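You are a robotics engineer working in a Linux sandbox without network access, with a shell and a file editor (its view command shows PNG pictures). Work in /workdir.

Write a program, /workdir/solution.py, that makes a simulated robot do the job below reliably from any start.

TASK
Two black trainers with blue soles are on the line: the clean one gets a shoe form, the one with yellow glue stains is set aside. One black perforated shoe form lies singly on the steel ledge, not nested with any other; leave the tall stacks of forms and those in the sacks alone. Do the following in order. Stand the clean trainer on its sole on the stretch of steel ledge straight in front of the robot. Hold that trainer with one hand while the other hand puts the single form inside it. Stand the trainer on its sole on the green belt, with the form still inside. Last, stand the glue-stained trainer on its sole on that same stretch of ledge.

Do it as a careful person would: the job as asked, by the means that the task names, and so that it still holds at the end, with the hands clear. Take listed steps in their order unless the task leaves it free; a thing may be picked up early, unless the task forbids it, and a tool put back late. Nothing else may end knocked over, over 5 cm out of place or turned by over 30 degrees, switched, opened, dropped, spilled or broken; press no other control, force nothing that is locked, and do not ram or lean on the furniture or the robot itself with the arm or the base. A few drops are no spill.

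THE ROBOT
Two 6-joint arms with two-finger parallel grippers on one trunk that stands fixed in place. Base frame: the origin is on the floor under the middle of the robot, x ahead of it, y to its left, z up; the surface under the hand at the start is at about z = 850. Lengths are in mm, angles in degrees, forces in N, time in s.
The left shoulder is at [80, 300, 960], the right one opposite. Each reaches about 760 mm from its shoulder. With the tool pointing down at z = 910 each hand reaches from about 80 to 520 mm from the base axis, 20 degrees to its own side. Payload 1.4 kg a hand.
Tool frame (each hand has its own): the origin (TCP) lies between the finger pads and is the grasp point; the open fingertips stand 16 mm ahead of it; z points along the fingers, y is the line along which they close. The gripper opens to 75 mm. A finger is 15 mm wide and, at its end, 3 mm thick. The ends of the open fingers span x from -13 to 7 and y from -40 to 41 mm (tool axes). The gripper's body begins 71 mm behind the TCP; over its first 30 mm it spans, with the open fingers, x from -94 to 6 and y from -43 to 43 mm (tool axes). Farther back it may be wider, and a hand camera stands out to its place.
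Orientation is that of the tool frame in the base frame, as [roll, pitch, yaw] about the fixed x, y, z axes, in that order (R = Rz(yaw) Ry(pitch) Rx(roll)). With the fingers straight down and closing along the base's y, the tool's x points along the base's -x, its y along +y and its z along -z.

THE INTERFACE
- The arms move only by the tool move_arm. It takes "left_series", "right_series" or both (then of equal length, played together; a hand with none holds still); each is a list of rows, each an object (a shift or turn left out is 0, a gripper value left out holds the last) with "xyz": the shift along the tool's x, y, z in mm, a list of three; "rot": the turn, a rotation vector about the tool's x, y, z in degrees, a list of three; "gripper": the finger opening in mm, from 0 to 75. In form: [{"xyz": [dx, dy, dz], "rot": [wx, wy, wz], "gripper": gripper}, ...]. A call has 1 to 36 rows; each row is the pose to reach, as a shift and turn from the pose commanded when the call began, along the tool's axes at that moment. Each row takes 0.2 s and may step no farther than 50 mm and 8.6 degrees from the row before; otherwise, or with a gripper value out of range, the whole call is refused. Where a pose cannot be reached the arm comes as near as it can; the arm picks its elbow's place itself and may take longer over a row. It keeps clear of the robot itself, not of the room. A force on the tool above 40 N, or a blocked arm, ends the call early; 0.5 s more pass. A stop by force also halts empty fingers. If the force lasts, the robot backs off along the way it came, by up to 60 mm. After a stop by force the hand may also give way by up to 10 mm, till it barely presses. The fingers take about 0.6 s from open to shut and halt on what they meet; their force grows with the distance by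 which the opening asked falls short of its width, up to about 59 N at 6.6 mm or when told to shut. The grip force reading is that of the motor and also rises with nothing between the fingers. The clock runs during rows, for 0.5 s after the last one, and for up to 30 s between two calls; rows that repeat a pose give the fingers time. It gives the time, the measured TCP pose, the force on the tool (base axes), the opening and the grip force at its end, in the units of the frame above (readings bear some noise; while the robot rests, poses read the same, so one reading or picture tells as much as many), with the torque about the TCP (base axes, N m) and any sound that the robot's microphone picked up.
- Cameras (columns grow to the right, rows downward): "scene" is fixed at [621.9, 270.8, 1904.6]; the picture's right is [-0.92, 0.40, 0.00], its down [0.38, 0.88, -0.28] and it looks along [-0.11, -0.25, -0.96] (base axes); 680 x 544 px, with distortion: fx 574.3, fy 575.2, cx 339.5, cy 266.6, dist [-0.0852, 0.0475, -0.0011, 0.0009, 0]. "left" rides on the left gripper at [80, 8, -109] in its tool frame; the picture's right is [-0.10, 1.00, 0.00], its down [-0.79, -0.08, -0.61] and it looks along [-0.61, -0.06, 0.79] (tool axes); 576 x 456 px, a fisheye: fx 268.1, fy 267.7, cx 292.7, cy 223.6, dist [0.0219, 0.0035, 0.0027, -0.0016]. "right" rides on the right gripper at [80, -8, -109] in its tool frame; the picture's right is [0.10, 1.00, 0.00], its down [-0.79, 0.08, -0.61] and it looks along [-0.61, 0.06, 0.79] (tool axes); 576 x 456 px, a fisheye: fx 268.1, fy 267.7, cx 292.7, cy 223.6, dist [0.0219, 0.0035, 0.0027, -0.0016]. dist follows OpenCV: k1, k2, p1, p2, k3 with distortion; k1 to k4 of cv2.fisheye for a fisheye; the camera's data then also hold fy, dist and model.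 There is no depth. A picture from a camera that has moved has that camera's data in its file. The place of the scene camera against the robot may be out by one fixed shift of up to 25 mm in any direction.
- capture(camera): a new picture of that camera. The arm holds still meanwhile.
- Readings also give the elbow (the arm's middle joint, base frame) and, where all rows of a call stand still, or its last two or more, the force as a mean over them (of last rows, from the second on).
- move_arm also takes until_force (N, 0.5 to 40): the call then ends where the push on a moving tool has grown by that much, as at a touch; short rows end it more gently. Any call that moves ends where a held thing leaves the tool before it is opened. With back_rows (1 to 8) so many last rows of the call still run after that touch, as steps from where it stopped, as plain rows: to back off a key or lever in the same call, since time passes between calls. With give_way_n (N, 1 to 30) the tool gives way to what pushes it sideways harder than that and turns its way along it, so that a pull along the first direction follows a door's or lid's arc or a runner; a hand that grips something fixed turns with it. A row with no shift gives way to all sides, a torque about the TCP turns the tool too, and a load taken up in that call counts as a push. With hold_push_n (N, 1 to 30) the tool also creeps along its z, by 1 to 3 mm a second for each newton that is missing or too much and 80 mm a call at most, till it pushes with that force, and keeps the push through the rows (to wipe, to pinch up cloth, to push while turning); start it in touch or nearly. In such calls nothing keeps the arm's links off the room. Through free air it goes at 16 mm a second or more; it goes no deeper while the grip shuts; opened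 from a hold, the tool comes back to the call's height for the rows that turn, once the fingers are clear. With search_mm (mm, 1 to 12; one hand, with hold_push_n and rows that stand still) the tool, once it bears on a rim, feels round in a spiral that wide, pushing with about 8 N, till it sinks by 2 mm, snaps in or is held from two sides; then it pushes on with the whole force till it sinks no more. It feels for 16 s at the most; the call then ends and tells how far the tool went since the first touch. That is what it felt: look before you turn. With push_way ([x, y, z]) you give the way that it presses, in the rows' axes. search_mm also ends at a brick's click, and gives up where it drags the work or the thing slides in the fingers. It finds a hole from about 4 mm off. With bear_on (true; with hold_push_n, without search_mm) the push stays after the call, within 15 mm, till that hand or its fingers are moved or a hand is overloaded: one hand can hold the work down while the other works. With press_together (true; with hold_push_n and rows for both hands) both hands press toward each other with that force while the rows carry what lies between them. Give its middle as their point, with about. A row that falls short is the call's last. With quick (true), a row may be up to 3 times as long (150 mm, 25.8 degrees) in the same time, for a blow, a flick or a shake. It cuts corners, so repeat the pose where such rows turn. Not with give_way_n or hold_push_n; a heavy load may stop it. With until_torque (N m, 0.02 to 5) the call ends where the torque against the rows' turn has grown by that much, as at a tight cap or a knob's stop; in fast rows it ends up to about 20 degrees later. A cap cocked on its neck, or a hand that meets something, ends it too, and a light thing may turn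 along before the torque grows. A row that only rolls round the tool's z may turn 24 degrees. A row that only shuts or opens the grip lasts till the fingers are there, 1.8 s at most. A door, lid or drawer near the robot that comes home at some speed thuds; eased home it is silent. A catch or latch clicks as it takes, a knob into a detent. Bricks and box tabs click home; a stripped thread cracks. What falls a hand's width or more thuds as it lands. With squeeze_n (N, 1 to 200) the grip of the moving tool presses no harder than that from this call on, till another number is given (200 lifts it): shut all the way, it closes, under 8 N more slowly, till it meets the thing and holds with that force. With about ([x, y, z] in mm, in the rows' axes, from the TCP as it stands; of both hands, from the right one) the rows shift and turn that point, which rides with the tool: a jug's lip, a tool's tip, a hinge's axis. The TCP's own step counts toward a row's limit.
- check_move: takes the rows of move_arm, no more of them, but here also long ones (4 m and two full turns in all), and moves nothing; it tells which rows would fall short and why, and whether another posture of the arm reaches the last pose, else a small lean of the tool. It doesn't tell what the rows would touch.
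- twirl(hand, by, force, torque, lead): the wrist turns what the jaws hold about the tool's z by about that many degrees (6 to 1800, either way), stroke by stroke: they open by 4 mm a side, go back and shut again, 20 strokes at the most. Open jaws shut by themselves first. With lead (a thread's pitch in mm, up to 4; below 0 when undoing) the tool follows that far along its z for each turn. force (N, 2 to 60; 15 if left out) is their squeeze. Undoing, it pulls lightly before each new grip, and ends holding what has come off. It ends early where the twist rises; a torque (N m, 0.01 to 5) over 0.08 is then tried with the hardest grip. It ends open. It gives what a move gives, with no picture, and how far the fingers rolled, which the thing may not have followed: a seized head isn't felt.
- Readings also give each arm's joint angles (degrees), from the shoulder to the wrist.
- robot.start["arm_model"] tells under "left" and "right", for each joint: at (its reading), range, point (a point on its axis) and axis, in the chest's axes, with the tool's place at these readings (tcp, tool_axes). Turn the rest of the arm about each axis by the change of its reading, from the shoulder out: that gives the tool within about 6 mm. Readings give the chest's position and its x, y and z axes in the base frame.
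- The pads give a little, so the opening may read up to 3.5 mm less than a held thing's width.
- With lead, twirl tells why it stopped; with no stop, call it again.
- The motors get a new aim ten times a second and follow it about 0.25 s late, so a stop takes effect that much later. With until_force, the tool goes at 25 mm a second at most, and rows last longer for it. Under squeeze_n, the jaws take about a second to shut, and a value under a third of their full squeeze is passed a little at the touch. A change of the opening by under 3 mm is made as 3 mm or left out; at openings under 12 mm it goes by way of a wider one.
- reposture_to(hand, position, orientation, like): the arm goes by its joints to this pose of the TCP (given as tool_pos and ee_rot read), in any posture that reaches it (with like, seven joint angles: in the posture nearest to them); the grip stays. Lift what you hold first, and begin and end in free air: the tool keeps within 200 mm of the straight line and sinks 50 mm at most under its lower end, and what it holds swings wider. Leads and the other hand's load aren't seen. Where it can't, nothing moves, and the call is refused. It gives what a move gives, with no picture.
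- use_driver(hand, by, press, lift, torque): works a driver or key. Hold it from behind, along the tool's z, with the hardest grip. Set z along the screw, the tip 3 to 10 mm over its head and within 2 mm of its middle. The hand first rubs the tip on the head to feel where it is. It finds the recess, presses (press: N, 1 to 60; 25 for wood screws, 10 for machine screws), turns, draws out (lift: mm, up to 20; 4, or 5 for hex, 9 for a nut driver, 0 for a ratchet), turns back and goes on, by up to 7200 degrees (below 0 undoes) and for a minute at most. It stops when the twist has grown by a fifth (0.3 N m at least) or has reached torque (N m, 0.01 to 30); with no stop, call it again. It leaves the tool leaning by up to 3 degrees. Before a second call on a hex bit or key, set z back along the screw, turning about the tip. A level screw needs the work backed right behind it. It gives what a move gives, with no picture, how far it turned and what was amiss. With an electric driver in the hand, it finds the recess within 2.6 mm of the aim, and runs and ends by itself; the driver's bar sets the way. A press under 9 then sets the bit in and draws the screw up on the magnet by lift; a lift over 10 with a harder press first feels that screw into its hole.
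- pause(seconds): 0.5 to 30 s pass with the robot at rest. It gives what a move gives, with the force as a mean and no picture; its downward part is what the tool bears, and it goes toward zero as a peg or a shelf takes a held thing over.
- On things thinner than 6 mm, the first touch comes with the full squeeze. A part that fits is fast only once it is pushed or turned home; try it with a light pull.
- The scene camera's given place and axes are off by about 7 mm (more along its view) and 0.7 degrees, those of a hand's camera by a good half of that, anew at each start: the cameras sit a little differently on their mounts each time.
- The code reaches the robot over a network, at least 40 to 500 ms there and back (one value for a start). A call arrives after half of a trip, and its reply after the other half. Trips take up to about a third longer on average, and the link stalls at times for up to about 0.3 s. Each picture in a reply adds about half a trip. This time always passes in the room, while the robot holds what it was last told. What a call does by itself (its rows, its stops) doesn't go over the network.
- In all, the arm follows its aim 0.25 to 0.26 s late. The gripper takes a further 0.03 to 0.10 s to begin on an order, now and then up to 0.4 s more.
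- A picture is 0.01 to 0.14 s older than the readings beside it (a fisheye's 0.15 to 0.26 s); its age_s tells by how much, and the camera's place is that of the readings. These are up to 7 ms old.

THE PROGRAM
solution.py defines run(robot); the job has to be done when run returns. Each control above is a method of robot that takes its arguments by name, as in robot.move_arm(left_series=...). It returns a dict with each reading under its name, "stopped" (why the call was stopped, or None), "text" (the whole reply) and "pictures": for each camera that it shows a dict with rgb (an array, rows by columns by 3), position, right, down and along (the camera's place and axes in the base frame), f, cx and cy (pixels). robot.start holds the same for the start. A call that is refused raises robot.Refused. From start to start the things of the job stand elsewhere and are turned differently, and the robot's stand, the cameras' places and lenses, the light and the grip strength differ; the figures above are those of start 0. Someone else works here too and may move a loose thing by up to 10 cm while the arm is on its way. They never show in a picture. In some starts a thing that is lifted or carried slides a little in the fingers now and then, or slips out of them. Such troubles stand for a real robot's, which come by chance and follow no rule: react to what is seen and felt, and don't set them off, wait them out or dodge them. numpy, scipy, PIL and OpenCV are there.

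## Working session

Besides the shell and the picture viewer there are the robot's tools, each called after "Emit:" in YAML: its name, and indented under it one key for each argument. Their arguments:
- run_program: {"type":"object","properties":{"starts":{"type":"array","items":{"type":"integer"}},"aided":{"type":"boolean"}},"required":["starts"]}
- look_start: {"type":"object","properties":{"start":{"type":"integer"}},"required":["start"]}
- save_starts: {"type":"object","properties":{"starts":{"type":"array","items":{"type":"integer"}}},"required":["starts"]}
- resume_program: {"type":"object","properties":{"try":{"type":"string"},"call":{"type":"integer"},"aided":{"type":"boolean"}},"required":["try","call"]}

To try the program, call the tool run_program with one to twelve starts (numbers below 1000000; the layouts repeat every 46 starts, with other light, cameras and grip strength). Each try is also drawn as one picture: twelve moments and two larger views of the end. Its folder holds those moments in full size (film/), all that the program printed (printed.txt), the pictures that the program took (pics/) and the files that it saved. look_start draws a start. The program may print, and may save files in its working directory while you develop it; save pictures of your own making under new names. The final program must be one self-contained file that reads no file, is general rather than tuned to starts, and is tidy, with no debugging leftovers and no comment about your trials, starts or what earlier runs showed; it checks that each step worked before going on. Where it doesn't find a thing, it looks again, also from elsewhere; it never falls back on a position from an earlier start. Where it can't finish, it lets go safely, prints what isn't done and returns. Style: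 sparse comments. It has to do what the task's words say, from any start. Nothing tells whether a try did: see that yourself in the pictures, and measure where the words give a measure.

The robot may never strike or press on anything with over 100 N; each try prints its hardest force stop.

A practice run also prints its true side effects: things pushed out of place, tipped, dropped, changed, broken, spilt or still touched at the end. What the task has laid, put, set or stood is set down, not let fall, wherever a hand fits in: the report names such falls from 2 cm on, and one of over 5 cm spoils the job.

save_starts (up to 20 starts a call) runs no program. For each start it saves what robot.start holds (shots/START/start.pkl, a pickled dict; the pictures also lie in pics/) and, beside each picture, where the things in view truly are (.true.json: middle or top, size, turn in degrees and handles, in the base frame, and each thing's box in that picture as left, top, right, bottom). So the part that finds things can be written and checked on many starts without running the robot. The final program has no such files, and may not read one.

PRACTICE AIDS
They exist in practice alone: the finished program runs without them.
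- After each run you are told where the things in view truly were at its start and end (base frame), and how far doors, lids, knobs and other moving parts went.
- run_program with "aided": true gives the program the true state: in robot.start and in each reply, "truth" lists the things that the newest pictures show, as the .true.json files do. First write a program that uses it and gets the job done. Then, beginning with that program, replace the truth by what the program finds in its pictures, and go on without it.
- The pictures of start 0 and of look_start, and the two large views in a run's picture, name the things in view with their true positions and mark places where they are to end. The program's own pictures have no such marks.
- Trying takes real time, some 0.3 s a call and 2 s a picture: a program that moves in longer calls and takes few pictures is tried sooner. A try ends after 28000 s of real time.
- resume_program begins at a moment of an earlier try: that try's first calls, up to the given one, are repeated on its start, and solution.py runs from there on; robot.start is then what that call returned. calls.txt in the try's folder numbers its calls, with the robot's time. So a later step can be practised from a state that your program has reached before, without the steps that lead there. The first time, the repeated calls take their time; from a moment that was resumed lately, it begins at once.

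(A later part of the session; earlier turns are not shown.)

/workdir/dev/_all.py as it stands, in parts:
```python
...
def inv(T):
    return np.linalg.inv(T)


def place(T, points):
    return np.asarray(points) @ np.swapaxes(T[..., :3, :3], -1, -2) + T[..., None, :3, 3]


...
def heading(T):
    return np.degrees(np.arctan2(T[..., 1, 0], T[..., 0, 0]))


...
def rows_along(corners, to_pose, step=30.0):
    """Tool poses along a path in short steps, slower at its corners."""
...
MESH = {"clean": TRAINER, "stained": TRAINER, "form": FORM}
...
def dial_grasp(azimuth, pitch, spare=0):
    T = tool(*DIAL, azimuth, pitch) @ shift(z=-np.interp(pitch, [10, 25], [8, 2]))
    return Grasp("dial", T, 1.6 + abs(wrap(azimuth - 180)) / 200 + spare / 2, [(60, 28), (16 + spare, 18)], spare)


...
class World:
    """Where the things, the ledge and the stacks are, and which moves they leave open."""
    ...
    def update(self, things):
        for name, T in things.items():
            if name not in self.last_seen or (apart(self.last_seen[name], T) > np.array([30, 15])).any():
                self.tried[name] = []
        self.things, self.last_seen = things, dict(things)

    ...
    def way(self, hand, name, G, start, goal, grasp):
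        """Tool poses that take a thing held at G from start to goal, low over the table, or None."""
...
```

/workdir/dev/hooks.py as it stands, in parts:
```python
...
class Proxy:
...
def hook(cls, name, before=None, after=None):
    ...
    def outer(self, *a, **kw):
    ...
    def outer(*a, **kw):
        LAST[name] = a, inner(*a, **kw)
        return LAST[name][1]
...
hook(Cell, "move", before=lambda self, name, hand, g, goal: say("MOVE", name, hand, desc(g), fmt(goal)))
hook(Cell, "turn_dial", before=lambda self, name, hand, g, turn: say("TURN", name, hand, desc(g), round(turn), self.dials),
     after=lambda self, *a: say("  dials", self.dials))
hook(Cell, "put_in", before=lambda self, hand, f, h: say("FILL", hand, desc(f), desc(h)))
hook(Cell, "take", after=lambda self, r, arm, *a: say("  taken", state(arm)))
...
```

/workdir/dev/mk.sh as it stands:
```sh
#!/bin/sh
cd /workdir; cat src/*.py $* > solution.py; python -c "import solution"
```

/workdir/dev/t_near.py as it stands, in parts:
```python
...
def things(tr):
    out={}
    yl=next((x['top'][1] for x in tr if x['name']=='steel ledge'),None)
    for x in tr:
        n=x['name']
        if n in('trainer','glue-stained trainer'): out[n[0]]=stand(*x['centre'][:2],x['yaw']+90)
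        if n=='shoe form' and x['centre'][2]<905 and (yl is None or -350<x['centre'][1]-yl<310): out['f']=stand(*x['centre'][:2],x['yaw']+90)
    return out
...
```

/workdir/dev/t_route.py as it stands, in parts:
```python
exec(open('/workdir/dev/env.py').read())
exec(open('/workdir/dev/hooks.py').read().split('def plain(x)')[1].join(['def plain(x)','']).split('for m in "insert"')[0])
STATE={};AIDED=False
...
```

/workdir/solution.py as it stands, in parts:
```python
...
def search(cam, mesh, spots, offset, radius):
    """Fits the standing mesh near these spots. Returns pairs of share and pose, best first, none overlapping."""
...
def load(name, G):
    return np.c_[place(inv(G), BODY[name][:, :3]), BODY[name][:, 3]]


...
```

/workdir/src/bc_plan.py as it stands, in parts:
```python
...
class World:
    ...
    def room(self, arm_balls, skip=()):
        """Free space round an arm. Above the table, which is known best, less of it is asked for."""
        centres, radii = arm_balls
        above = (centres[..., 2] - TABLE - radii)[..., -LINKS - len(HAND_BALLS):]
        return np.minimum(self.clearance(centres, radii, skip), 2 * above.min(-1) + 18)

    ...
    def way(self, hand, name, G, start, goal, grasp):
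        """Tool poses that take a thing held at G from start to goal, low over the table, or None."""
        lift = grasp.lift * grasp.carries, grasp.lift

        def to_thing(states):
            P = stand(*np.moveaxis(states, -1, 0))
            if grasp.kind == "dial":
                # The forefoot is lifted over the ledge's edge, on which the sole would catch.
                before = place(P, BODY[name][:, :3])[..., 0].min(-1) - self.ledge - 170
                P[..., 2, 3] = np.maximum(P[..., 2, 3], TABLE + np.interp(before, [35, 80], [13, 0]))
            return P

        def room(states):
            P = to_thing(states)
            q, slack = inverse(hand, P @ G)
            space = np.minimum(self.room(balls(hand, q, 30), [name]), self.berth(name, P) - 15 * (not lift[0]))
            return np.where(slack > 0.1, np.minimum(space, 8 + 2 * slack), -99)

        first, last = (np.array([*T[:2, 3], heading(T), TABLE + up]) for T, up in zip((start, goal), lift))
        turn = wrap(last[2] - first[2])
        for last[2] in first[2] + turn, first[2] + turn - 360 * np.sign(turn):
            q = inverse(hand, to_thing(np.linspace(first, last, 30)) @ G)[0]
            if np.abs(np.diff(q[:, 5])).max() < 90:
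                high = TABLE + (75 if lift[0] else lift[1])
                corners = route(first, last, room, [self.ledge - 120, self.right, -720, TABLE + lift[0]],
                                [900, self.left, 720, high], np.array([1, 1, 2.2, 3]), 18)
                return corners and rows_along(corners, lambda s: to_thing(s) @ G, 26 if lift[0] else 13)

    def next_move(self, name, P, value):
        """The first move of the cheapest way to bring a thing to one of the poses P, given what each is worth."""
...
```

```bash
cd /workdir; for r in 95 156; do echo == $r; grep -E "MOVE|TURN|FILL|\.dial|  world|taken|followed" runs/037_start$r/log.txt | cut -c1-170 | sed 's/\. / /g; s/\.\]/]/g; s/  */ /g; s/\[ /[/g'; done
```

```text
== 95
 24 17 world clean 758,27,127 | stained 785,-256,147 | form 444,-24,71
 24 17 MOVE form right form0/80 483,-220,105
 50 35 taken r lead [-2 3 -7] F [2 -0 3] gap 68.5
 55 38 followed r lead [-1 -1 5] F [3 1 -0] gap 68.5
 71 50 world clean 758,27,127 | stained 785,-256,147 | form 484,-223,103
 71 50 MOVE clean left dial-140/16 463,50,165
 88 55 TRUE c.dial 0 | c.ngue -19.7
 96 63 taken l lead [0 3 -7] F [-5 2 1] gap 25.9
 104 67 followed l lead [5 -1 19] F [1 3 -4] gap 24.0
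 104 68 TRUE clean 457 75 917 h-168 t3 z856 | c.dial 54.2
 117 78 world clean 461,69,-169 | stained 785,-256,147 | form 484,-223,102
 117 78 TURN clean right dial180/25 37 {'clean': np.float64(26.50058817353917), 'stained': 0, 'form': 0}
 136 91 taken r lead [2 1 -4] F [-2 -1 2] gap 23.7
 140 93 followed r lead [-3 1 4] F [4 3 -1] gap 23.7
 140 94 TRUE clean 455 86 906 h-138 t1 z850 | c.dial 49.5
 148 99 world clean 453,86,-138 | stained 785,-256,147 | form 484,-223,103
 148 99 MOVE clean left wall180/53 443,50,-150
 173 112 taken l lead [0 0 -5] F [0 -0 1] gap 4.5
 177 115 followed l lead [5 -7 5] F [0 1 -2] gap 4.5
 191 126 world clean 441,51,-153 | stained 785,-256,147 | form 484,-223,102
 191 126 MOVE clean right wall180/53 363,-130,-90
 216 142 taken r lead [1 -0 1] F [-4 -2 -1] gap 4.8
 222 146 followed r lead [-1 1 8] F [5 3 -1] gap 4.8
 234 157 world clean 360,-135,-89 | stained 785,-256,147 | form 484,-223,102
 234 157 FILL right form-0/89 tab0/24
 256 169 taken l lead [2 -2 1] F [-2 2 0] gap 13.8
 273 182 taken r lead [-2 1 -6] F [0 -1 2] gap 65.9
 342 235 world clean 362,-137,-88 | stained 785,-256,147
 342 235 MOVE clean left wall0/45 643,50,15
 370 255 taken l lead [-2 5 -7] F [1 -0 2] gap 4.8
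 378 260 followed l lead [11 -1 15] F [-11 8 -6] gap 4.8
 393 269 world clean 638,52,15 | stained 785,-256,147
 393 269 MOVE clean right tab0/10 783,80,15
 413 283 taken r lead [2 -1 -4] F [-3 -0 1] gap 13.8
 417 285 followed r lead [6 -4 2] F [-3 -1 -0] gap 13.8
 430 296 world clean 777,84,15 | stained 785,-256,147
 430 296 MOVE stained right dial-170/16 563,-160,150
 440 300 TRUE s.dial 0 | s.ngue -21.4
 454 314 taken r lead [-6 -8 -16] F [-2 1 1] gap 22.1
 459 317 followed r lead [-0 0 -0] F [-0 0 1] gap 0.0
 467 323 world clean 777,84,15 | stained 684,-227,138
 467 323 MOVE stained right dial180/25 583,-190,150
 492 344 taken r lead [-5 2 -17] F [2 -0 2] gap 24.3
 496 346 followed r lead [2 2 15] F [5 2 -2] gap 24.0
 508 358 world clean 777,84,15 | stained 581,-186,152
 508 358 TURN stained right dial180/25 26 {'clean': 0, 'stained': np.float64(15.695813999693854), 'form': 0}
 532 378 taken r lead [-4 2 -14] F [-2 -2 3] gap 24.0
 535 380 followed r lead [-3 3 0] F [7 3 -1] gap 23.7
 542 386 world clean 777,84,15 | stained 587,-171,178
 542 386 MOVE stained right wall180/53 423,-10,-105
 568 406 taken r lead [2 0 9] F [6 2 -0] gap 4.5
 574 409 followed r lead [1 5 14] F [2 1 -3] gap 4.5
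 588 421 world clean 777,84,15 | stained 417,-13,-104
== 156
 24 17 world clean 805,91,140 | stained 740,-173,-139 | form 390,-1,58
 24 17 MOVE form left form180/78 488,190,-105
 46 30 taken l lead [0 1 -10] F [3 -1 5] gap 63.5
 61 38 followed l lead [1 2 6] F [2 -1 -0] gap 61.8
 77 50 world clean 805,91,140 | stained 740,-173,-139 | form 495,191,-108
 77 50 MOVE clean left dial-170/16 508,10,-165
 92 54 TRUE c.dial 0 | c.ngue -19.7
 105 68 taken l lead [0 -1 -7] F [-8 1 -0] gap 23.2
 114 72 followed l lead [4 -2 14] F [-2 4 -2] gap 23.5
 114 73 TRUE clean 497 45 938 h-131 t3 z877 | form in -112 -100 -8 h-107 t0 z850 | c.dial 37.7
 126 82 world clean 500,37,-131 | stained 740,-173,-139 | form 495,191,-108
 126 82 MOVE clean right dial180/25 448,-20,-150
 151 96 taken r lead [-2 -1 -8] F [-2 -2 1] gap 23.5
 154 98 followed r lead [4 3 16] F [6 4 -3] gap 23.5
 154 99 TRUE clean 440 -19 907 h-146 t1 z849 | form 495 195 869 h-107 t0 z850 | c.dial 44.2
 168 110 world clean 449,-15,-147 | stained 740,-173,-139 | form 495,191,-108
 168 110 TURN clean right dial170/25 47 {'clean': np.float64(37.070865507229115), 'stained': 0, 'form': 0}
 190 126 taken r lead [-3 -4 -9] F [0 2 2] gap 23.5
 195 128 followed r lead [-2 4 1] F [-3 0 -0] gap 23.5
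 195 129 TRUE clean 428 1 906 h-107 t0 z850 | c.dial 39.5
 206 135 world clean 427,-2,-107 | stained 740,-173,-139 | form 495,191,-108
 206 135 MOVE clean right wall180/53 468,10,180
 231 149 taken r lead [-2 1 0] F [-3 -2 -1] gap 4.9
 239 154 followed r lead [4 5 15] F [-4 -5 -5] gap 4.9
 254 166 world clean 466,14,-177 | stained 740,-173,-139 | form 495,191,-108
 254 166 MOVE clean left wall180/53 368,100,90
 280 183 taken l lead [1 -0 2] F [-2 2 0] gap 4.9
 288 188 followed l lead [-0 -2 12] F [-1 -0 -5] gap 4.9
 300 198 world clean 361,101,91 | stained 740,-173,-139 | form 495,191,-108
 300 198 FILL left form-0/89 tab0/24
 322 211 taken r lead [1 2 -2] F [-2 -2 0] gap 13.9
 340 224 taken l lead [1 0 2] F [0 0 0] gap 65.0
 435 309 world clean 362,102,92 | stained 740,-173,-139
 435 309 MOVE clean right wall0/45 588,70,15
 458 323 taken r lead [-5 -3 -3] F [3 2 0] gap 5.5
 464 327 followed r lead [9 8 15] F [-13 -9 -6] gap 5.5
 479 337 world clean 588,73,15 | stained 740,-173,-139
 479 337 MOVE clean left tab0/22 788,130,15
 498 349 taken l lead [2 -0 -2] F [-2 2 1] gap 13.9
 504 352 followed l lead [5 4 -0] F [-7 3 -1] gap 13.9
 517 363 world clean 789,121,14 | stained 740,-173,-139
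 517 363 MOVE stained right dial110/16 448,10,-105
 532 368 TRUE s.dial 0 | s.ngue -21.4
 544 379 taken r lead [-0 -2 -10] F [-8 -2 2] gap 23.5
 552 383 followed r lead [2 5 18] F [3 3 -3] gap 23.5
 567 394 world clean 789,121,14 | stained 448,6,-103
```

```bash
cd /workdir; python - <<'E'
import pickle
for r in 95,156,198,22:
    L=pickle.load(open(f'/workdir/runs/037_start{r}/log.pkl','rb'));print('==',r);out=[]
    for i,(tag,cam,rep) in enumerate(L):
        for x in rep.get('truth') or []:
            if x['name']=='lacing dial': out.append(f"#{i}{cam[0]} {x['centre'][0]:.0f},{x['centre'][1]:.0f}:{x['now']}")
    print(' | '.join(out))
print([x for t,c,rep in L for x in rep.get('truth') or [] if 'dial' in x['name']][0])
E
```

```text
== 95
#9l 729,65:0.0 | #10l 729,65:0.0 | #11l 729,65:0.0 | #12s 410,65:54.2 | #14r 415,59:52.8 | #15r 415,59:52.8 | #16r 415,59:52.8 | #17s 418,54:49.5 | #19l 419,53:49.5 | #20l 419,53:49.5 | #21l 419,53:49.5 | #22s 395,39:49.5 | #24r 400,28:49.5 | #25r 400,28:49.5 | #26r 400,28:49.5 | #27s 366,-186:49.5 | #29l 361,-184:49.5 | #30l 361,-184:49.5 | #31l 361,-184:49.5 | #32r 361,-184:49.5 | #33r 361,-184:49.5 | #34r 362,-184:49.5 | #35r 362,-184:49.5 | #36r 362,-184:49.5 | #37r 362,-184:49.5 | #38r 362,-184:49.5 | #39r 362,-184:49.5 | #40r 362,-185:49.5 | #41r 361,-186:49.5 | #42r 361,-186:49.5 | #43r 361,-186:49.5 | #44r 361,-186:49.5 | #45r 363,-186:49.5 | #46r 364,-186:49.5 | #48l 364,-186:49.5 | #49l 364,-186:49.5 | #50l 364,-186:49.5 | #51l 364,-186:49.5 | #52s 675,61:49.5 | #56r 687,63:49.5 | #57s 819,96:49.5 | #59r 744,-232:0.0 | #60r 744,-232:0.0 | #61r 744,-232:0.0 | #62r 744,-232:0.3 | #63s 647,-197:0.0 | #65r 647,-197:0.0 | #66r 647,-197:0.0 | #67r 647,-197:0.0 | #68r 647,-197:0.0 | #69s 536,-168:0.2 | #71r 540,-164:0.0 | #72r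 540,-164:0.0 | #73r 540,-164:0.0 | #74r 540,-164:0.0 | #75s 541,-166:-0.0 | #77r 540,-169:0.0 | #78r 540,-169:0.0 | #79r 540,-169:0.0 | #80r 540,-169:0.0 | #81s 407,-65:0.0
== 156
#8l 768,127:0.0 | #9l 768,127:0.0 | #10l 768,127:0.0 | #11l 768,127:0.0 | #12s 465,6:37.7 | #14r 468,4:37.7 | #15r 468,4:37.7 | #16r 468,4:37.7 | #17s 399,-46:44.2 | #19r 409,-38:44.0 | #20r 409,-38:44.0 | #21r 409,-38:44.0 | #22s 413,-45:39.5 | #24r 414,-46:39.5 | #25r 414,-46:39.5 | #26r 414,-46:39.5 | #27s 410,2:39.5 | #29l 418,15:39.5 | #30l 418,15:39.5 | #31l 418,15:39.5 | #32l 418,15:39.5 | #33s 373,158:39.5 | #35r 361,153:39.5 | #36r 361,153:39.5 | #37r 361,153:39.5 | #38l 361,153:39.5 | #39l 361,153:39.5 | #40l 361,153:39.5 | #41l 361,153:39.5 | #42l 361,153:39.5 | #43l 361,153:39.5 | #44l 361,153:39.5 | #45l 361,153:39.5 | #46l 361,153:39.5 | #47l 361,153:39.5 | #48l 361,153:39.5 | #49l 361,153:39.5 | #50l 361,153:39.5 | #51l 361,153:39.5 | #52l 361,153:39.5 | #53l 361,153:39.5 | #54l 361,153:39.5 | #55l 361,154:39.5 | #56l 361,154:39.5 | #57l 361,154:39.5 | #58l 361,154:39.5 | #59l 361,154:39.5 | #60l 361,154:39.5 | #62r 361,154:39.5 | #63r 361,154:39.5 | #64r 361,154:39.5 | #65s 623,76:39.5 | #69l 636,89:39.5 | #70s 831,136:39.5 | #72r 704,-200:0.0 | #73r 704,-200:0.0 | #74r 704,-200:0.0 | #75s 428,-45:-0.0
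== 198
#18l 797,258:0.0 | #19l 797,258:0.0 | #20l 797,258:0.0 | #21l 797,258:0.0 | #22l 798,259:0.0 | #23s 500,86:0.2 | #25l 512,69:10.5 | #26l 512,69:10.5 | #27l 512,69:10.5 | #28l 512,69:10.5 | #29s 373,242:10.5 | #30s 360,241:10.5 | #31r 360,241:10.5 | #32r 360,241:10.5 | #33r 360,241:10.5 | #34r 360,241:10.5 | #35s 366,319:10.5 | #36s 375,333:10.5 | #37r 375,333:10.5 | #38r 375,333:10.5 | #39r 375,333:10.5 | #40l 375,333:10.5 | #41l 375,333:10.5 | #42l 375,333:10.5 | #43l 375,333:10.5 | #44l 375,334:10.5 | #45l 375,334:10.5 | #46l 375,334:10.5 | #47l 375,334:10.5 | #48l 375,334:10.5 | #49l 372,335:10.5 | #50l 372,335:10.5 | #51l 372,335:10.5 | #52l 372,335:10.5 | #53l 372,335:10.5 | #54l 371,336:10.5 | #55s 371,336:10.5 | #56l 371,336:10.5 | #57l 371,336:10.5 | #58l 371,336:10.5 | #59l 371,337:10.5 | #60s 693,366:19.5 | #62l 762,-5:0.0 | #63l 762,-5:0.0 | #64l 762,-5:0.0 | #65l 762,-5:0.0 | #66s 545,180:41.4 | #68l 546,181:41.4 | #69l 546,181:41.4 | #70l 546,181:41.4 | #71s 426,213:41.4 | #72s 426,213:41.4 | #73l 426,213:41.4 | #74l 426,213:41.4 | #75l 426,213:41.4 | #76s 427,199:39.5 | #77s 428,199:39.5 | #78l 428,199:39.5 | #79l 428,199:39.5 | #80l 428,199:39.5 | #81l 428,199:39.5 | #82s 431,211:39.5 | #83s 433,211:39.5
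== 22
#9l 784,268:0.0 | #10l 784,268:0.0 | #11l 785,268:0.0 | #12s 519,159:10.9 | #14l 523,156:10.2 | #15l 523,156:10.2 | #16l 523,156:10.2 | #17s 399,35:10.2 | #19r 401,30:10.2 | #20r 401,30:10.2 | #21r 401,30:10.2 | #22s 368,-91:10.2 | #26l 363,-97:10.2 | #27r 363,-97:10.2 | #32s 364,-97:10.2 | #37l 364,-97:10.2 | #38r 364,-96:10.2 | #39r 364,-96:10.2 | #40r 364,-96:10.2 | #41r 364,-97:10.2 | #42r 364,-97:10.2 | #43r 364,-97:10.2 | #44r 364,-97:10.2 | #45r 364,-97:10.2 | #46r 364,-97:10.2 | #47r 364,-97:10.2 | #48r 364,-97:10.2 | #49r 364,-97:10.2 | #50r 364,-97:10.2 | #51r 364,-97:10.2 | #52r 364,-97:10.2 | #54l 364,-97:10.2 | #55l 364,-97:10.2 | #56l 364,-97:10.2 | #57l 364,-97:10.2 | #58s 720,179:10.2 | #62l 734,179:10.2 | #63l 734,179:10.2 | #64s 826,204:10.2 | #66r 766,-147:0.0 | #67r 766,-147:0.0 | #68r 766,-147:0.0 | #69r 766,-147:0.0 | #70r 766,-147:0.0 | #71s 423,-62:-0.0
{'name': 'lacing dial', 'centre': [784.0, 268.0, 929.0], 'handles': [[784.0, 268.0, 929.0]], 'moves': 'turns', 'axis': [0.15, -0.05, -0.99], 'pivot': [785.0, 268.0, 925.0], 'now': 0.0, 'shut_open': [0.0, 180.0]}
```

```bash
cd /workdir; mkdir -p dev/old/src_037 && cp src/*.py dev/old/src_037/; cp dev/old/src_036/*.py src/; python - <<'E'
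p='dev/hooks.py';s=open(p).read()
a=s.index('hook(Cell, "turn_dial"');b=s.index('hook(Cell, "put_in", before')
open(p,'w').write(s[:a]+s[b:])
E
dev/mk.sh; cmp solution.py dev/old/solution_036.py && echo restored
cat > dev/t_dial.py <<'E'
import re,glob,numpy as np,pickle
wrap=lambda a:(a+180)%360-180
rows=[]
for f in sorted(glob.glob('/workdir/runs/0[23][2-7]*/log.txt')):
    L=open(f).read().split('\n');world={};dial={'c':0,'s':0};cur=None;aided='TRUE' in ''.join(L[:60])
    for l in L:
        for k,v in re.findall(r'([cs])\.dial (-?[\d.]+)',l): dial[k]=float(v)
        m=re.search(r'MOVE (\w+) (\w+) (\w+?)(-?\d+)/(\d+) (-?\d+),(-?\d+),(-?\d+)',l)
        if m: cur=dict(g=m.groups(),w0=dict(world),d0=dict(dial),ease=0,gaps=[]) if m[3]=='dial' else None
        if 'TURN' in l or 'SETBACK' in l: cur=None
        if cur and 'eased' in l: cur['ease']=float(l.split()[-1])
        if cur and ('taken' in l or 'followed' in l): cur['gaps'].append(float(l.split()[-1]))
        if '  world' in l:
            world={k:tuple(map(float,(x,y,h))) for k,x,y,h in re.findall(r'(\w+) (-?\d+),(-?\d+),(-?\d+)',l)}
            if cur and len(cur['gaps'])==2 and cur['gaps'][1]>15:
                g=cur['g'];k=g[0];w0=cur['w0']
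                turn=wrap(float(g[7])-w0[k][2]);sw=wrap(world[k][2]-w0[k][2])
                rows.append(dict(run=f.split('/')[-2],az=(float(g[3])+cur['ease'])%360,pitch=int(g[4]),d0=cur['d0'][k[0]] if aided else np.nan,gaps=cur['gaps'],start=w0[k],goal=tuple(map(float,g[5:8])),turn=turn,est=wrap(sw-turn),true=round(dial[k[0]]-cur['d0'][k[0]],1) if aided else np.nan))
            cur=None
pickle.dump(rows,open('/workdir/dev/dials.pkl','wb'))
if __name__=='__main__':
  for r in sorted(rows,key=lambda r:r['az']): print(r['az'],r['pitch'],'d',r['d0'],*r['gaps'],'est',r['est'],'x',round(r['true']-max(r['est'],0)) if r['true']==r['true'] else '-',end=' | ')
E
python dev/t_dial.py | sed 's/\.0 / /g; s/ d nan//g; s/ d 0//g; s/ x -  */ /g'
```

```text
restored
80 11 23.8 23.5 est -21 x 5 | 80 16 d 4.8 24.4 24.4 est 0 x -4 | 80 16 24.8 24.4 est 6 | 90 16 24.4 24.4 est -5 x 0 | 90 16 24.3 24.1 est -3 x 0 | 100 11 23.8 23.4 est -4 x 7 | 100 16 24 24 est -3 x 0 | 100 25 23.6 23.6 est -4 x 0 | 104 11 23.8 23.4 est 9 x 1 | 110 11 25.6 25.6 est 1 x -1 | 110 16 23.9 23.5 est -1 x 0 | 110 16 23.5 23.5 est -3 | 110 16 23.9 23.9 est 2 | 110 16 23.5 23.5 est 2 x -2 | 110 16 24.1 23.9 est 2 x -2 | 120 25 24 23.6 est -7 | 130 25 24.8 23.3 est -5 x 4 | 130 16 23.8 23.8 est 7 x -3 | 130 16 24.1 23.2 est -5 | 130 16 25.2 23.8 est 5 x -5 | 138 11 23.5 23.5 est -2 x 0 | 140 16 24 23.5 est 3 x -3 | 140 11 23.7 23.7 est -5 x 0 | 140 11 23.4 23.4 est -2 x 0 | 140 25 24.5 23.5 est 2 | 140 25 23.3 23.3 est -5 | 150 16 d 32.9 25.6 24.8 est -5 x 7 | 150 11 24.2 24.2 est 0 x 0 | 150 16 25.2 24.7 est -7 | 160 16 24.4 23.6 est -8 x 0 | 170 16 23.4 23.2 est 18 x -8 | 170 25 23.7 23.5 est -1 x 0 | 170 16 25.2 23.7 est -10 | 180 25 d 38 23.2 23.6 est 7 x 1 | 180 25 23.9 23.9 est 2 x -2 | 180 25 24 23.8 est -11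 x 0 | 180 25 23.8 23.8 est 3 x -3 | 180 16 24.1 23.7 est 4 x 0 | 180 25 24.2 23.8 est 5 x 0 | 180 25 d 4.4 23.6 23.6 est 11 x -3 | 180 25 25.1 23.9 est 2 x -2 | 180 16 23.8 23.8 est -1 x 0 | 180 16 26.2 26.2 est -3 | 180 16 24 23.9 est 11 | 180 25 d 37.7 23.5 23.5 est 3 x 4 | 180 25 24.3 24 est 2 x -2 | 190 25 24.2 23.5 est 17 x 4 | 190 16 23.8 23.5 est 4 x 0 | 190 16 23.7 23.7 est 7 x 2 | 190 16 23.2 23.5 est 34 x 4 | 200 11 24.4 23.5 est 36 x -3 | 200 11 24.7 23.9 est 10 x 4 | 200 16 24.1 23.5 est 40 | 210 25 24.1 24.1 est 2 x 1 | 210 25 d 3.3 24.1 23.8 est -2 x 2 | 210 16 25.2 23.5 est 13 x 13 | 210 16 24 23.5 est 19 | 210 16 24.2 23.3 est 23 | 210 16 24.1 23.9 est 8 x 3 | 210 25 23.8 23.4 est 2 x 9 | 220 25 24.4 23.6 est 15 x 6 | 220 16 25.8 23.8 est 35 x 28 | 220 16 23.8 23.5 est 21 x 0 | 220 16 25.9 24 est 31 x 27 | 220 16 25.9 24 est 26 x 28 | 230 16 24 24 est 13 x 2 | 230 25 d 6.6 24.6 24 est -9 x -2 | 240 11 24.7 23.9 est 39 x -1 | 240 25 d 2.7 24 24 est -8 x -3 | 240 11 24.3 24.3 est 4 x 0 | 240 25 d 7.4 24.2 23.8 est 0 x 7 | 240 16 24.1 24.1 est 19 | 240 25 d 10.5 22.3 22.3 est 3 x 6 | 250 16 22.1 21.8 est 0 x 24 | 260 16 24 23.8 est 24 x 0 | 260 11 24.3 24.3 est 7 | 270 11 24.4 24.4 est -1 x 3 | 272 11 24.1 24.5 est 40 x 1 | 280 11 24 24 est 10 x -2 | 280 11 23.8 23.8 est 17 x -6 | 280 11 d 14.5 24.3 24.3 est 4 x 1 | 
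```

```bash
cd /workdir; cat > dev/t_ratchet.py <<'E'
import pickle,numpy as np
rows=pickle.load(open('/workdir/dev/dials.pkl','rb'))
def sim(r,L,k,prof=lambda u:u,n=60):
    u=np.linspace(0,1,n+1);a=np.array(r['start']);b=np.array(r['goal'])
    h=np.radians(a[2]+r['turn']*prof(u));p=a[:2]+np.outer(u,b[:2]-a[:2])+48.8*np.c_[np.cos(h),np.sin(h)]
    th=h[0]
    for d,dh in zip(np.diff(p,axis=0),np.diff(h)):
        side=d[1]*np.cos(th)-d[0]*np.sin(th)
        th+=max((side-k*np.hypot(*d))/L,dh)
    return np.degrees(th-h[-1])
if __name__=='__main__':
    est=np.array([max(r['est'],0) for r in rows])
    best=min((np.mean((np.array([sim(r,L,k) for r in rows])-est)**2)**.5,L,k) for L in (70,85,100,115,130,150) for k in (0,.05,.1,.15,.2,.3))
    print(best);_,L,k=best
    for r in sorted(rows,key=lambda r:-r['est'])[:26]:
        print(r['run'],r['start'],r['goal'],'turn',r['turn'],'est',r['est'],'model',*[round(sim(r,L,k,p)) for p in (lambda u:u,lambda u:1-(1-u)**2,lambda u:1-(1-u)**3)])
E
python dev/t_ratchet.py | sed 's/\.0//g'
```

```text
(np.float64(9.523819385499008), 100, 0.1)
027_start156 (805, 91, 140) (465, 70, 180) turn 40 est 40 model 16 9 5
037_start198 (737, -49, 59) (566, 130, 120) turn 61 est 40 model 23 12 7
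022_start11 (819, 147, 139) (556, 135, 165) turn 26 est 39 model 18 13 11
023_start22 (837, 253, 161) (763, 165, -165) turn 34 est 36 model 16 15 14
023_start9 (792, -39, 161) (537, -105, -165) turn 34 est 35 model 8 3 1
037_start156 (805, 91, 140) (508, 10, -165) turn 55 est 34 model 18 9 4
026_start95 (757, 27, 127) (463, 45, 165) turn 38 est 31 model 19 12 8
037_start95 (758, 27, 127) (463, 50, 165) turn 38 est 26 model 18 11 7
022_start17 (762, -154, 102) (461, 10, 120) turn 18 est 24 model 29 25 25
027_start169 (683, 122, 173) (456, 50, -165) turn 22 est 23 model 5 2 1
024_start49 (758, 24, 127) (455, 45, 165) turn 38 est 21 model 19 12 8
027_start162 (726, -31, 148) (483, 10, 165) turn 17 est 19 model 6 3 1
027_start173 (758, -225, 105) (566, -145, 150) turn 45 est 19 model 13 5 1
023_start0 (804, 187, -159) (517, 15, -165) turn -6 est 18 model 9 10 10
023_start13 (698, 137, 124) (520, 15, -165) turn 71 est 17 model 24 12 10
024_start33 (765, 84, 66) (738, 60, 60) turn -6 est 17 model 10 10 10
022_start2 (723, -186, 131) (438, -15, 120) turn -11 est 15 model 21 22 22
024_start54 (710, -229, 94) (567, -170, 150) turn 56 est 13 model 10 1 0
024_start9 (784, -38, 161) (461, 45, 180) turn 19 est 13 model 0 0 0
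024_start75 (763, 122, 154) (503, 0, -165) turn 41 est 11 model 19 11 7
027_start154 (807, 198, 175) (521, 15, -165) turn 20 est 11 model 18 14 12
023_start33 (770, 83, 63) (754, 90, 60) turn -3 est 10 model 11 11 11
024_start78 (791, -94, 151) (507, 45, 165) turn 14 est 10 model 0 0 0
037_start232 (818, 111, -120) (491, -15, -120) turn 0 est 9 model 0 0 0
037_start22 (829, 253, 161) (566, 170, -165) turn 34 est 8 model 11 5 2
022_start11 (566, 170, -156) (456, 45, -150) turn 6 est 7 model 11 10 10
```

```bash
cd /workdir; cat > dev/t_ratchet.py <<'E'
import pickle,numpy as np
from scipy.optimize import minimize
rows=pickle.load(open('/workdir/dev/dials.pkl','rb'))
def sim(r,L,b,c,g,prof=lambda u:u,n=30):
    u=np.linspace(0,1,n+1);a=np.array(r['start']);e=np.array(r['goal'])
    h=np.radians(a[2]+r['turn']*prof(u));p=a[:2]+np.outer(u,e[:2]-a[:2])+48.8*np.c_[np.cos(h),np.sin(h)]
    th=h[0];bias=np.radians(b+c*np.sin(np.radians(2*(r['az']-180))))
    for d,dh in zip(np.diff(p,axis=0),np.diff(h)):
        side=d[1]*np.cos(th-bias)-d[0]*np.sin(th-bias)
        th+=max(side/L,dh+max(dh,0)*g)
    return np.degrees(th-h[-1])
if __name__=='__main__':
    est=np.array([max(r['est'],0) for r in rows])
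    for mask in ([1,1,0,0],[1,1,1,0],[1,1,0,1],[1,1,1,1]):
        f=lambda x:np.mean((np.array([sim(r,*(x*mask*[100,10,10,.3])) for r in rows])-est)**2)**.5
        o=minimize(f,np.array([1,.1,.1,.1]),method='Nelder-Mead',options=dict(maxiter=150));x=o.x*mask*[100,10,10,.3];print(round(o.fun,1),x.round(2))
    for r in sorted(rows,key=lambda r:-max(r['est'],sim(r,*x)))[:34]:
        d=np.subtract(r['goal'],r['start'])
        print(r['run'][:3]+r['run'][9:],'az',r['az'],r['pitch'],'d',round(np.hypot(*d[:2])),'bear',round((np.degrees(np.arctan2(d[1],d[0]))-r['start'][2]+180)%360-180),'x1',r['goal'][0],'turn',r['turn'],'est',r['est'],'model',round(sim(r,*x)))
E
python dev/t_ratchet.py | sed 's/\.0 / /g'
```

```text
9.6 [112.6   -4.62   0.    -0.  ]
9.2 [116.14 -12.98  18.63  -0.  ]
9.5 [ 1.157e+02 -5.250e+00  0.000e+00  5.000e-02]
9.2 [ 1.2368e+02 -9.7400e+00  1.2760e+01  4.0000e-02]
027156 az 200 16 d 341 bear 44 x1 465 turn 40 est 40 model 17
037198 az 272 11 d 248 bear 75 x1 566 turn 61 est 40 model 17
02211 az 240 11 d 263 bear 44 x1 556 turn 26 est 39 model 21
02322 az 200 11 d 115 bear 69 x1 763 turn 34 est 36 model 14
0239 az 220 16 d 263 bear 34 x1 537 turn 34 est 35 model 12
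0234 az 210 25 d 306 bear 84 x1 482 turn 61 est -2 model 35
037156 az 190 16 d 308 bear 55 x1 508 turn 55 est 34 model 16
02695 az 220 16 d 295 bear 49 x1 463 turn 38 est 31 model 22
0222 az 220 25 d 332 bear 18 x1 438 turn -11 est 15 model 29
02217 az 260 16 d 343 bear 49 x1 461 turn 18 est 24 model 28
03795 az 220 16 d 296 bear 49 x1 463 turn 38 est 26 model 22
02482 az 180 25 d 319 bear 67 x1 469 turn 44 est 2 model 24
027169 az 210 16 d 238 bear 25 x1 456 turn 22 est 23 model 8
0227 az 250 16 d 212 bear 60 x1 580 turn 33 est 0 model 23
02449 az 220 16 d 304 bear 49 x1 455 turn 38 est 21 model 23
02313 az 190 25 d 216 bear 90 x1 520 turn 71 est 17 model 20
027162 az 210 16 d 246 bear 22 x1 483 turn 17 est 19 model 9
027173 az 240 16 d 208 bear 52 x1 566 turn 45 est 19 model 14
0230 az 170 16 d 335 bear 10 x1 517 turn -6 est 18 model 1
02433 az 280 11 d 36 bear 156 x1 738 turn -6 est 17 model 15
027144 az 260 11 d 230 bear 65 x1 485 turn 54 est 7 model 16
037232 az 210 25 d 336 bear 17 x1 431 turn 4 est 2 model 14
02475 az 180 25 d 287 bear 51 x1 503 turn 41 est 11 model 14
027154 az 180 16 d 340 bear 38 x1 521 turn 20 est 11 model 14
03722 az 210 16 d 276 bear 37 x1 566 turn 34 est 8 model 13
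02454 az 230 16 d 155 bear 64 x1 567 turn 56 est 13 model 10
0249 az 210 16 d 333 bear 5 x1 461 turn 19 est 13 model 1
02237 az 180 25 d 263 bear 22 x1 562 turn 0 est 2 model 11
02333 az 280 11 d 17 bear 93 x1 754 turn -3 est 10 model 10
02478 az 200 11 d 316 bear 3 x1 507 turn 14 est 10 model 1
037232 az 104 11 d 350 bear -39 x1 491 turn 0 est 9 model 0
037156 az 180 25 d 77 bear -1 x1 448 turn -19 est 3 model 8
02239 az 210 25 d 43 bear 17 x1 517 turn -4 est 2 model 8
027150 az 80 16 d 287 bear -79 x1 464 turn -89 est 6 model 8
```

```bash
cd /workdir; cat src/*.py dev/hooks.py > dev/_all.py; cat > dev/t_ratchet2.py <<'E'
exec(open('/workdir/dev/_all.py').read())
rows=pickle.load(open('/workdir/dev/dials.pkl','rb'))
def case(r):
    S=pickle.load(open(f"/workdir/runs/{r['run']}/snaps.pkl",'rb'))
    for k in sorted(S):
        s=pickle.loads(S[k])
        if s['method']=='move':
            a=s['args'][1];name,hand,goal=a[0][1],a[1][1],a[3][1]
            if np.abs(goal[:2,3]-r['goal'][:2]).max()<1 and np.abs(s['world']['things'][name][:2,3]-r['start'][:2]).max()<1:
                w=World.__new__(World);vars(w).update({'nearer':0,**s['world']},tried={k:[] for k in MESH})
                return w,name,hand,dial_grasp(r['az'],r['pitch']),goal
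def ratchet(P,L):
    p=place(P,[[48.8,0,83]])[:,0,:2];h=np.unwrap(np.radians(heading(P)));th=h[0]
    for d,dh in zip(np.diff(p,axis=0),np.diff(h)): th+=max((d[1]*np.cos(th)-d[0]*np.sin(th))/L,dh)
    return np.degrees(th-h[-1])
if __name__=='__main__':
  for r in sorted(rows,key=lambda r:-r['est'])[:22]:
    c=case(r)
    if not c: continue
    w,name,hand,g,goal=c;path=w.way(hand,name,g.T,w.things[name],goal,g)
    if not path: print(r['run'],'none');continue
    P=np.array([w.things[name],*(np.array(path)@inv(g.T))]);s=np.r_[0,np.cumsum(np.linalg.norm(np.diff(P[:,:2,3],axis=0),axis=1))]
    h=np.degrees(np.unwrap(np.radians(heading(P))))
    print(r['run'],hand[0],r['az'],r['pitch'],'est',r['est'],'model',round(ratchet(P,120)),'len',round(s[-1]),'turn at quarters',(np.interp(np.linspace(0,s[-1],5)[1:],s,h)-h[0]).round())
E
timeout 550 python dev/t_ratchet2.py | sed 's/\.0 / /g'; awk '/MOVE .* dial/{p=1} p{print} /  world/{p=0}' runs/027_start169/log.txt | cut -c1-160 | head -12
```

```text
027_start156 l 200 16 est 40 model 18 len 341 turn at quarters [10. 20. 30. 40.]
037_start198 l 272 11 est 40 model 23 len 248 turn at quarters [15. 31. 46. 61.]
022_start11 l 240 11 est 39 model 21 len 264 turn at quarters [ 7. 13. 20. 26.]
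023_start22 l 200 11 est 36 model 16 len 115 turn at quarters [ 8. 17. 25. 34.]
023_start9 r 220 16 est 35 model 10 len 264 turn at quarters [ 8. 17. 25. 34.]
037_start156 l 190 16 est 34 model 17 len 308 turn at quarters [15. 29. 42. 55.]
026_start95 l 220 16 est 31 model 20 len 295 turn at quarters [10. 19. 29. 38.]
037_start95 l 220 16 est 26 model 20 len 295 turn at quarters [10. 19. 29. 38.]
022_start17 r 260 16 est 24 model 32 len 343 turn at quarters [ 4.  9. 13. 18.]
027_start169 r 210 16 est 23 model 8 len 238 turn at quarters [ 5. 11. 16. 22.]
024_start49 l 220 16 est 21 model 20 len 304 turn at quarters [ 9. 19. 28. 38.]
027_start162 r 210 16 est 19 model 8 len 246 turn at quarters [ 4.  8. 13. 17.]
027_start173 r 240 16 est 19 model 14 len 208 turn at quarters [11. 23. 34. 45.]
023_start0 l 170 16 est 18 model 15 len 335 turn at quarters [-1. -3. -4. -6.]
023_start13 l 190 25 est 17 model 11 len 301 turn at quarters [28. 43. 57. 71.]
024_start33 l 280 11 est 17 model 11 len 36 turn at quarters [-2. -3. -5. -6.]
022_start2 r 220 25 est 15 model 27 len 332 turn at quarters [ -3.  -6.  -9. -11.]
024_start54 r 230 16 est 13 model 9 len 155 turn at quarters [14. 28. 42. 56.]
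024_start9 r 210 16 est 13 model 0 len 334 turn at quarters [ 5. 10. 14. 19.]
024_start75 l 180 25 est 11 model 14 len 289 turn at quarters [26. 31. 36. 41.]
027_start154 l 180 16 est 11 model 19 len 340 turn at quarters [ 9. 15. 17. 20.]
023_start33 l 280 11 est 10 model 10 len 18 turn at quarters [-1. -2. -2. -3.]
 109  68 MOVE clean right dial-150/16 456,50,-165
 122  72   look#11 clean 0.72 [ -3.    3.   -1.2 -12.    1.8   3.6   0.6] tcp [105.3  36.5 103.3] lead [ 1.  2. -3.]
 126  76   look#12 clean 0.58 [ -3.2   2.9  -0.8 -14.8  -2.1  -3.9  -0.1] tcp [64.8  4.7 99.9] lead [ 2. -0. -7.]
 129  79   look#13 clean 0.63 [ -3.6   2.7  -1.2 -15.8  -0.6  -0.9   0.3] tcp [52.1  1.2 85.2] lead [ 1. -0. -9.]
 132  81   taken r lead [  0.   0. -10.] F [-5. -4.  0.] gap 24.2
 139  84   followed r lead [-6.  1.  2.] F [ 5.  4. -2.] gap 23.3
 142  88   letgo r lead [-4.  3. -6.] F [ 1. -1.  2.] gap 23.3
 149  93   world clean 452,63,-142 | stained 771,-193,-130 | form 479,-250,105
 431 288 MOVE stained right dial140/25 436,-40,-105
 442 292   look#54 stained 0.73 [-0.5  4.6 -1.1 -9.6  5.9 -0.3  1. ] tcp [ 94.  -46.5 107.2] lead [ 3. -3. -5.]
 446 296   look#55 stained 0.60 [ -0.2   4.8  -1.  -12.3  -1.5  -4.8   0. ] tcp [ 53.9 -11.5 100.7] lead [-1. -7. -9.]
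 450 301   look#56 stained 0.58 [  0.2   5.2  -0.8 -13.7  -0.8   1.   -0.2] tcp [61.4 -8.8 99.2] lead [-0. -7. 13.]
```

```bash
cd /workdir; python - <<'E'
p='src/bc_plan.py';s=open(p).read()
old='''        turn = wrap(last[2] - first[2])
        for last[2] in'''
new='''        turn = wrap(last[2] - first[2])
        if grasp.kind == "dial" and turn > 5:
            # The dial would click on if the trailing trainer swung to the left sooner than the hand.
            last[2] = first[2] + turn
            least = min(room(np.array([first, last])).min() - 2, 18)
            for way_share, turn_share in (0.08, 1), (0.2, 1), (0.2, 0.75), (0.35, 1), (0.35, 0.75), (0.55, 1):
                corners = np.array([first, first + (last - first) * [way_share, way_share, turn_share, way_share], last])
                if room(np.linspace(corners[:-1], corners[1:], 20).reshape(-1, 4)).min() > max(least, 0):
                    return rows_along(corners, lambda s: to_thing(s) @ G, 13)
        for last[2] in'''
assert old in s
open(p,'w').write(s.replace(old,new))
E
cat src/*.py dev/hooks.py > dev/_all.py; sed -i 's/np.linspace(0,s\[-1\],5)\[1:\]/s[-1]*np.array([.1,.2,.35,.55,1])/; s/\[:22\]/[:30]/; s/ratchet(P,120)/ratchet(P,60)/' dev/t_ratchet2.py; timeout 550 python dev/t_ratchet2.py | sed 's/\.0 / /g; s/turn at quarters//'
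```

```text
027_start156 l 200 16 est 40 model 4 len 341  [40. 40. 40. 40. 40.]
037_start198 l 272 11 est 40 model 44 len 248  [ 6. 12. 21. 34. 61.]
022_start11 l 240 11 est 39 model 21 len 263  [10. 20. 21. 23. 26.]
023_start22 l 200 11 est 36 model 32 len 115  [13. 25. 27. 29. 34.]
023_start9 r 220 16 est 35 model 1 len 264  [34. 34. 34. 34. 34.]
037_start156 l 190 16 est 34 model 12 len 308  [27. 55. 55. 55. 55.]
026_start95 l 220 16 est 31 model 14 len 295  [19. 38. 38. 38. 38.]
037_start95 l 220 16 est 26 model 10 len 295  [38. 38. 38. 38. 38.]
022_start17 r 260 16 est 24 model 31 len 343  [18. 18. 18. 18. 18.]
027_start169 r 210 16 est 23 model 3 len 238  [22. 22. 22. 22. 22.]
024_start49 l 220 16 est 21 model 14 len 304  [19. 38. 38. 38. 38.]
027_start162 r 210 16 est 19 model 5 len 246  [17. 17. 17. 17. 17.]
027_start173 r 240 16 est 19 model 7 len 208  [45. 45. 45. 45. 45.]
023_start0 l 170 16 est 18 model 15 len 335  [-1. -1. -2. -3. -6.]
023_start13 l 190 25 est 17 model 29 len 301  [ 7. 19. 35. 46. 71.]
024_start33 l 280 11 est 17 model 18 len 36  [-1. -1. -2. -3. -6.]
022_start2 r 220 25 est 15 model 27 len 332  [ -1.  -2.  -4.  -6. -11.]
024_start54 r 230 16 est 13 model 7 len 155  [56. 56. 56. 56. 56.]
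024_start9 r 210 16 est 13 model 0 len 334  [ 2.  4.  7. 11. 19.]
024_start75 l 180 25 est 11 model 10 len 287  [41. 41. 41. 41. 41.]
027_start154 l 180 16 est 11 model 17 len 340  [20. 20. 20. 20. 20.]
023_start33 l 280 11 est 10 model 18 len 18  [-0. -1. -1. -2. -3.]
024_start78 r 200 11 est 10 model 0 len 316  [ 7. 14. 14. 14. 14.]
037_start232 l 104 11 est 9 model 0 len 351  [-0. -0. -0. -0. -0.]
037_start22 l 210 16 est 8 model 11 len 276  [13. 25. 27. 29. 34.]
022_start11 r 180 25 est 7 model 18 len 167  [6. 6. 6. 6. 6.]
026_start106 l 130 16 est 7 model 3 len 338  [ -0.  -1.  -2.  -3. -17.]
026_start95 r 190 16 est 7 model 9 len 240  [0. 1. 1. 2. 3.]
027_start144 r 260 11 est 7 model 12 len 230  [27. 54. 54. 54. 54.]
027_start150 l 80 16 est 6 model 3 len 287  [ -9. -18. -31. -49. -89.]
```

```bash
cd /workdir; cat > dev/s_drag.py <<'E'


def enough_drags(self, name, hand, g, goal):
    if name == "clean" and g.kind == "wall":
        raise Enough
hook(Cell, "move", before=enough_drags)
E
dev/mk.sh dev/hooks.py dev/s_drag.py && echo built
```

```text
built
```

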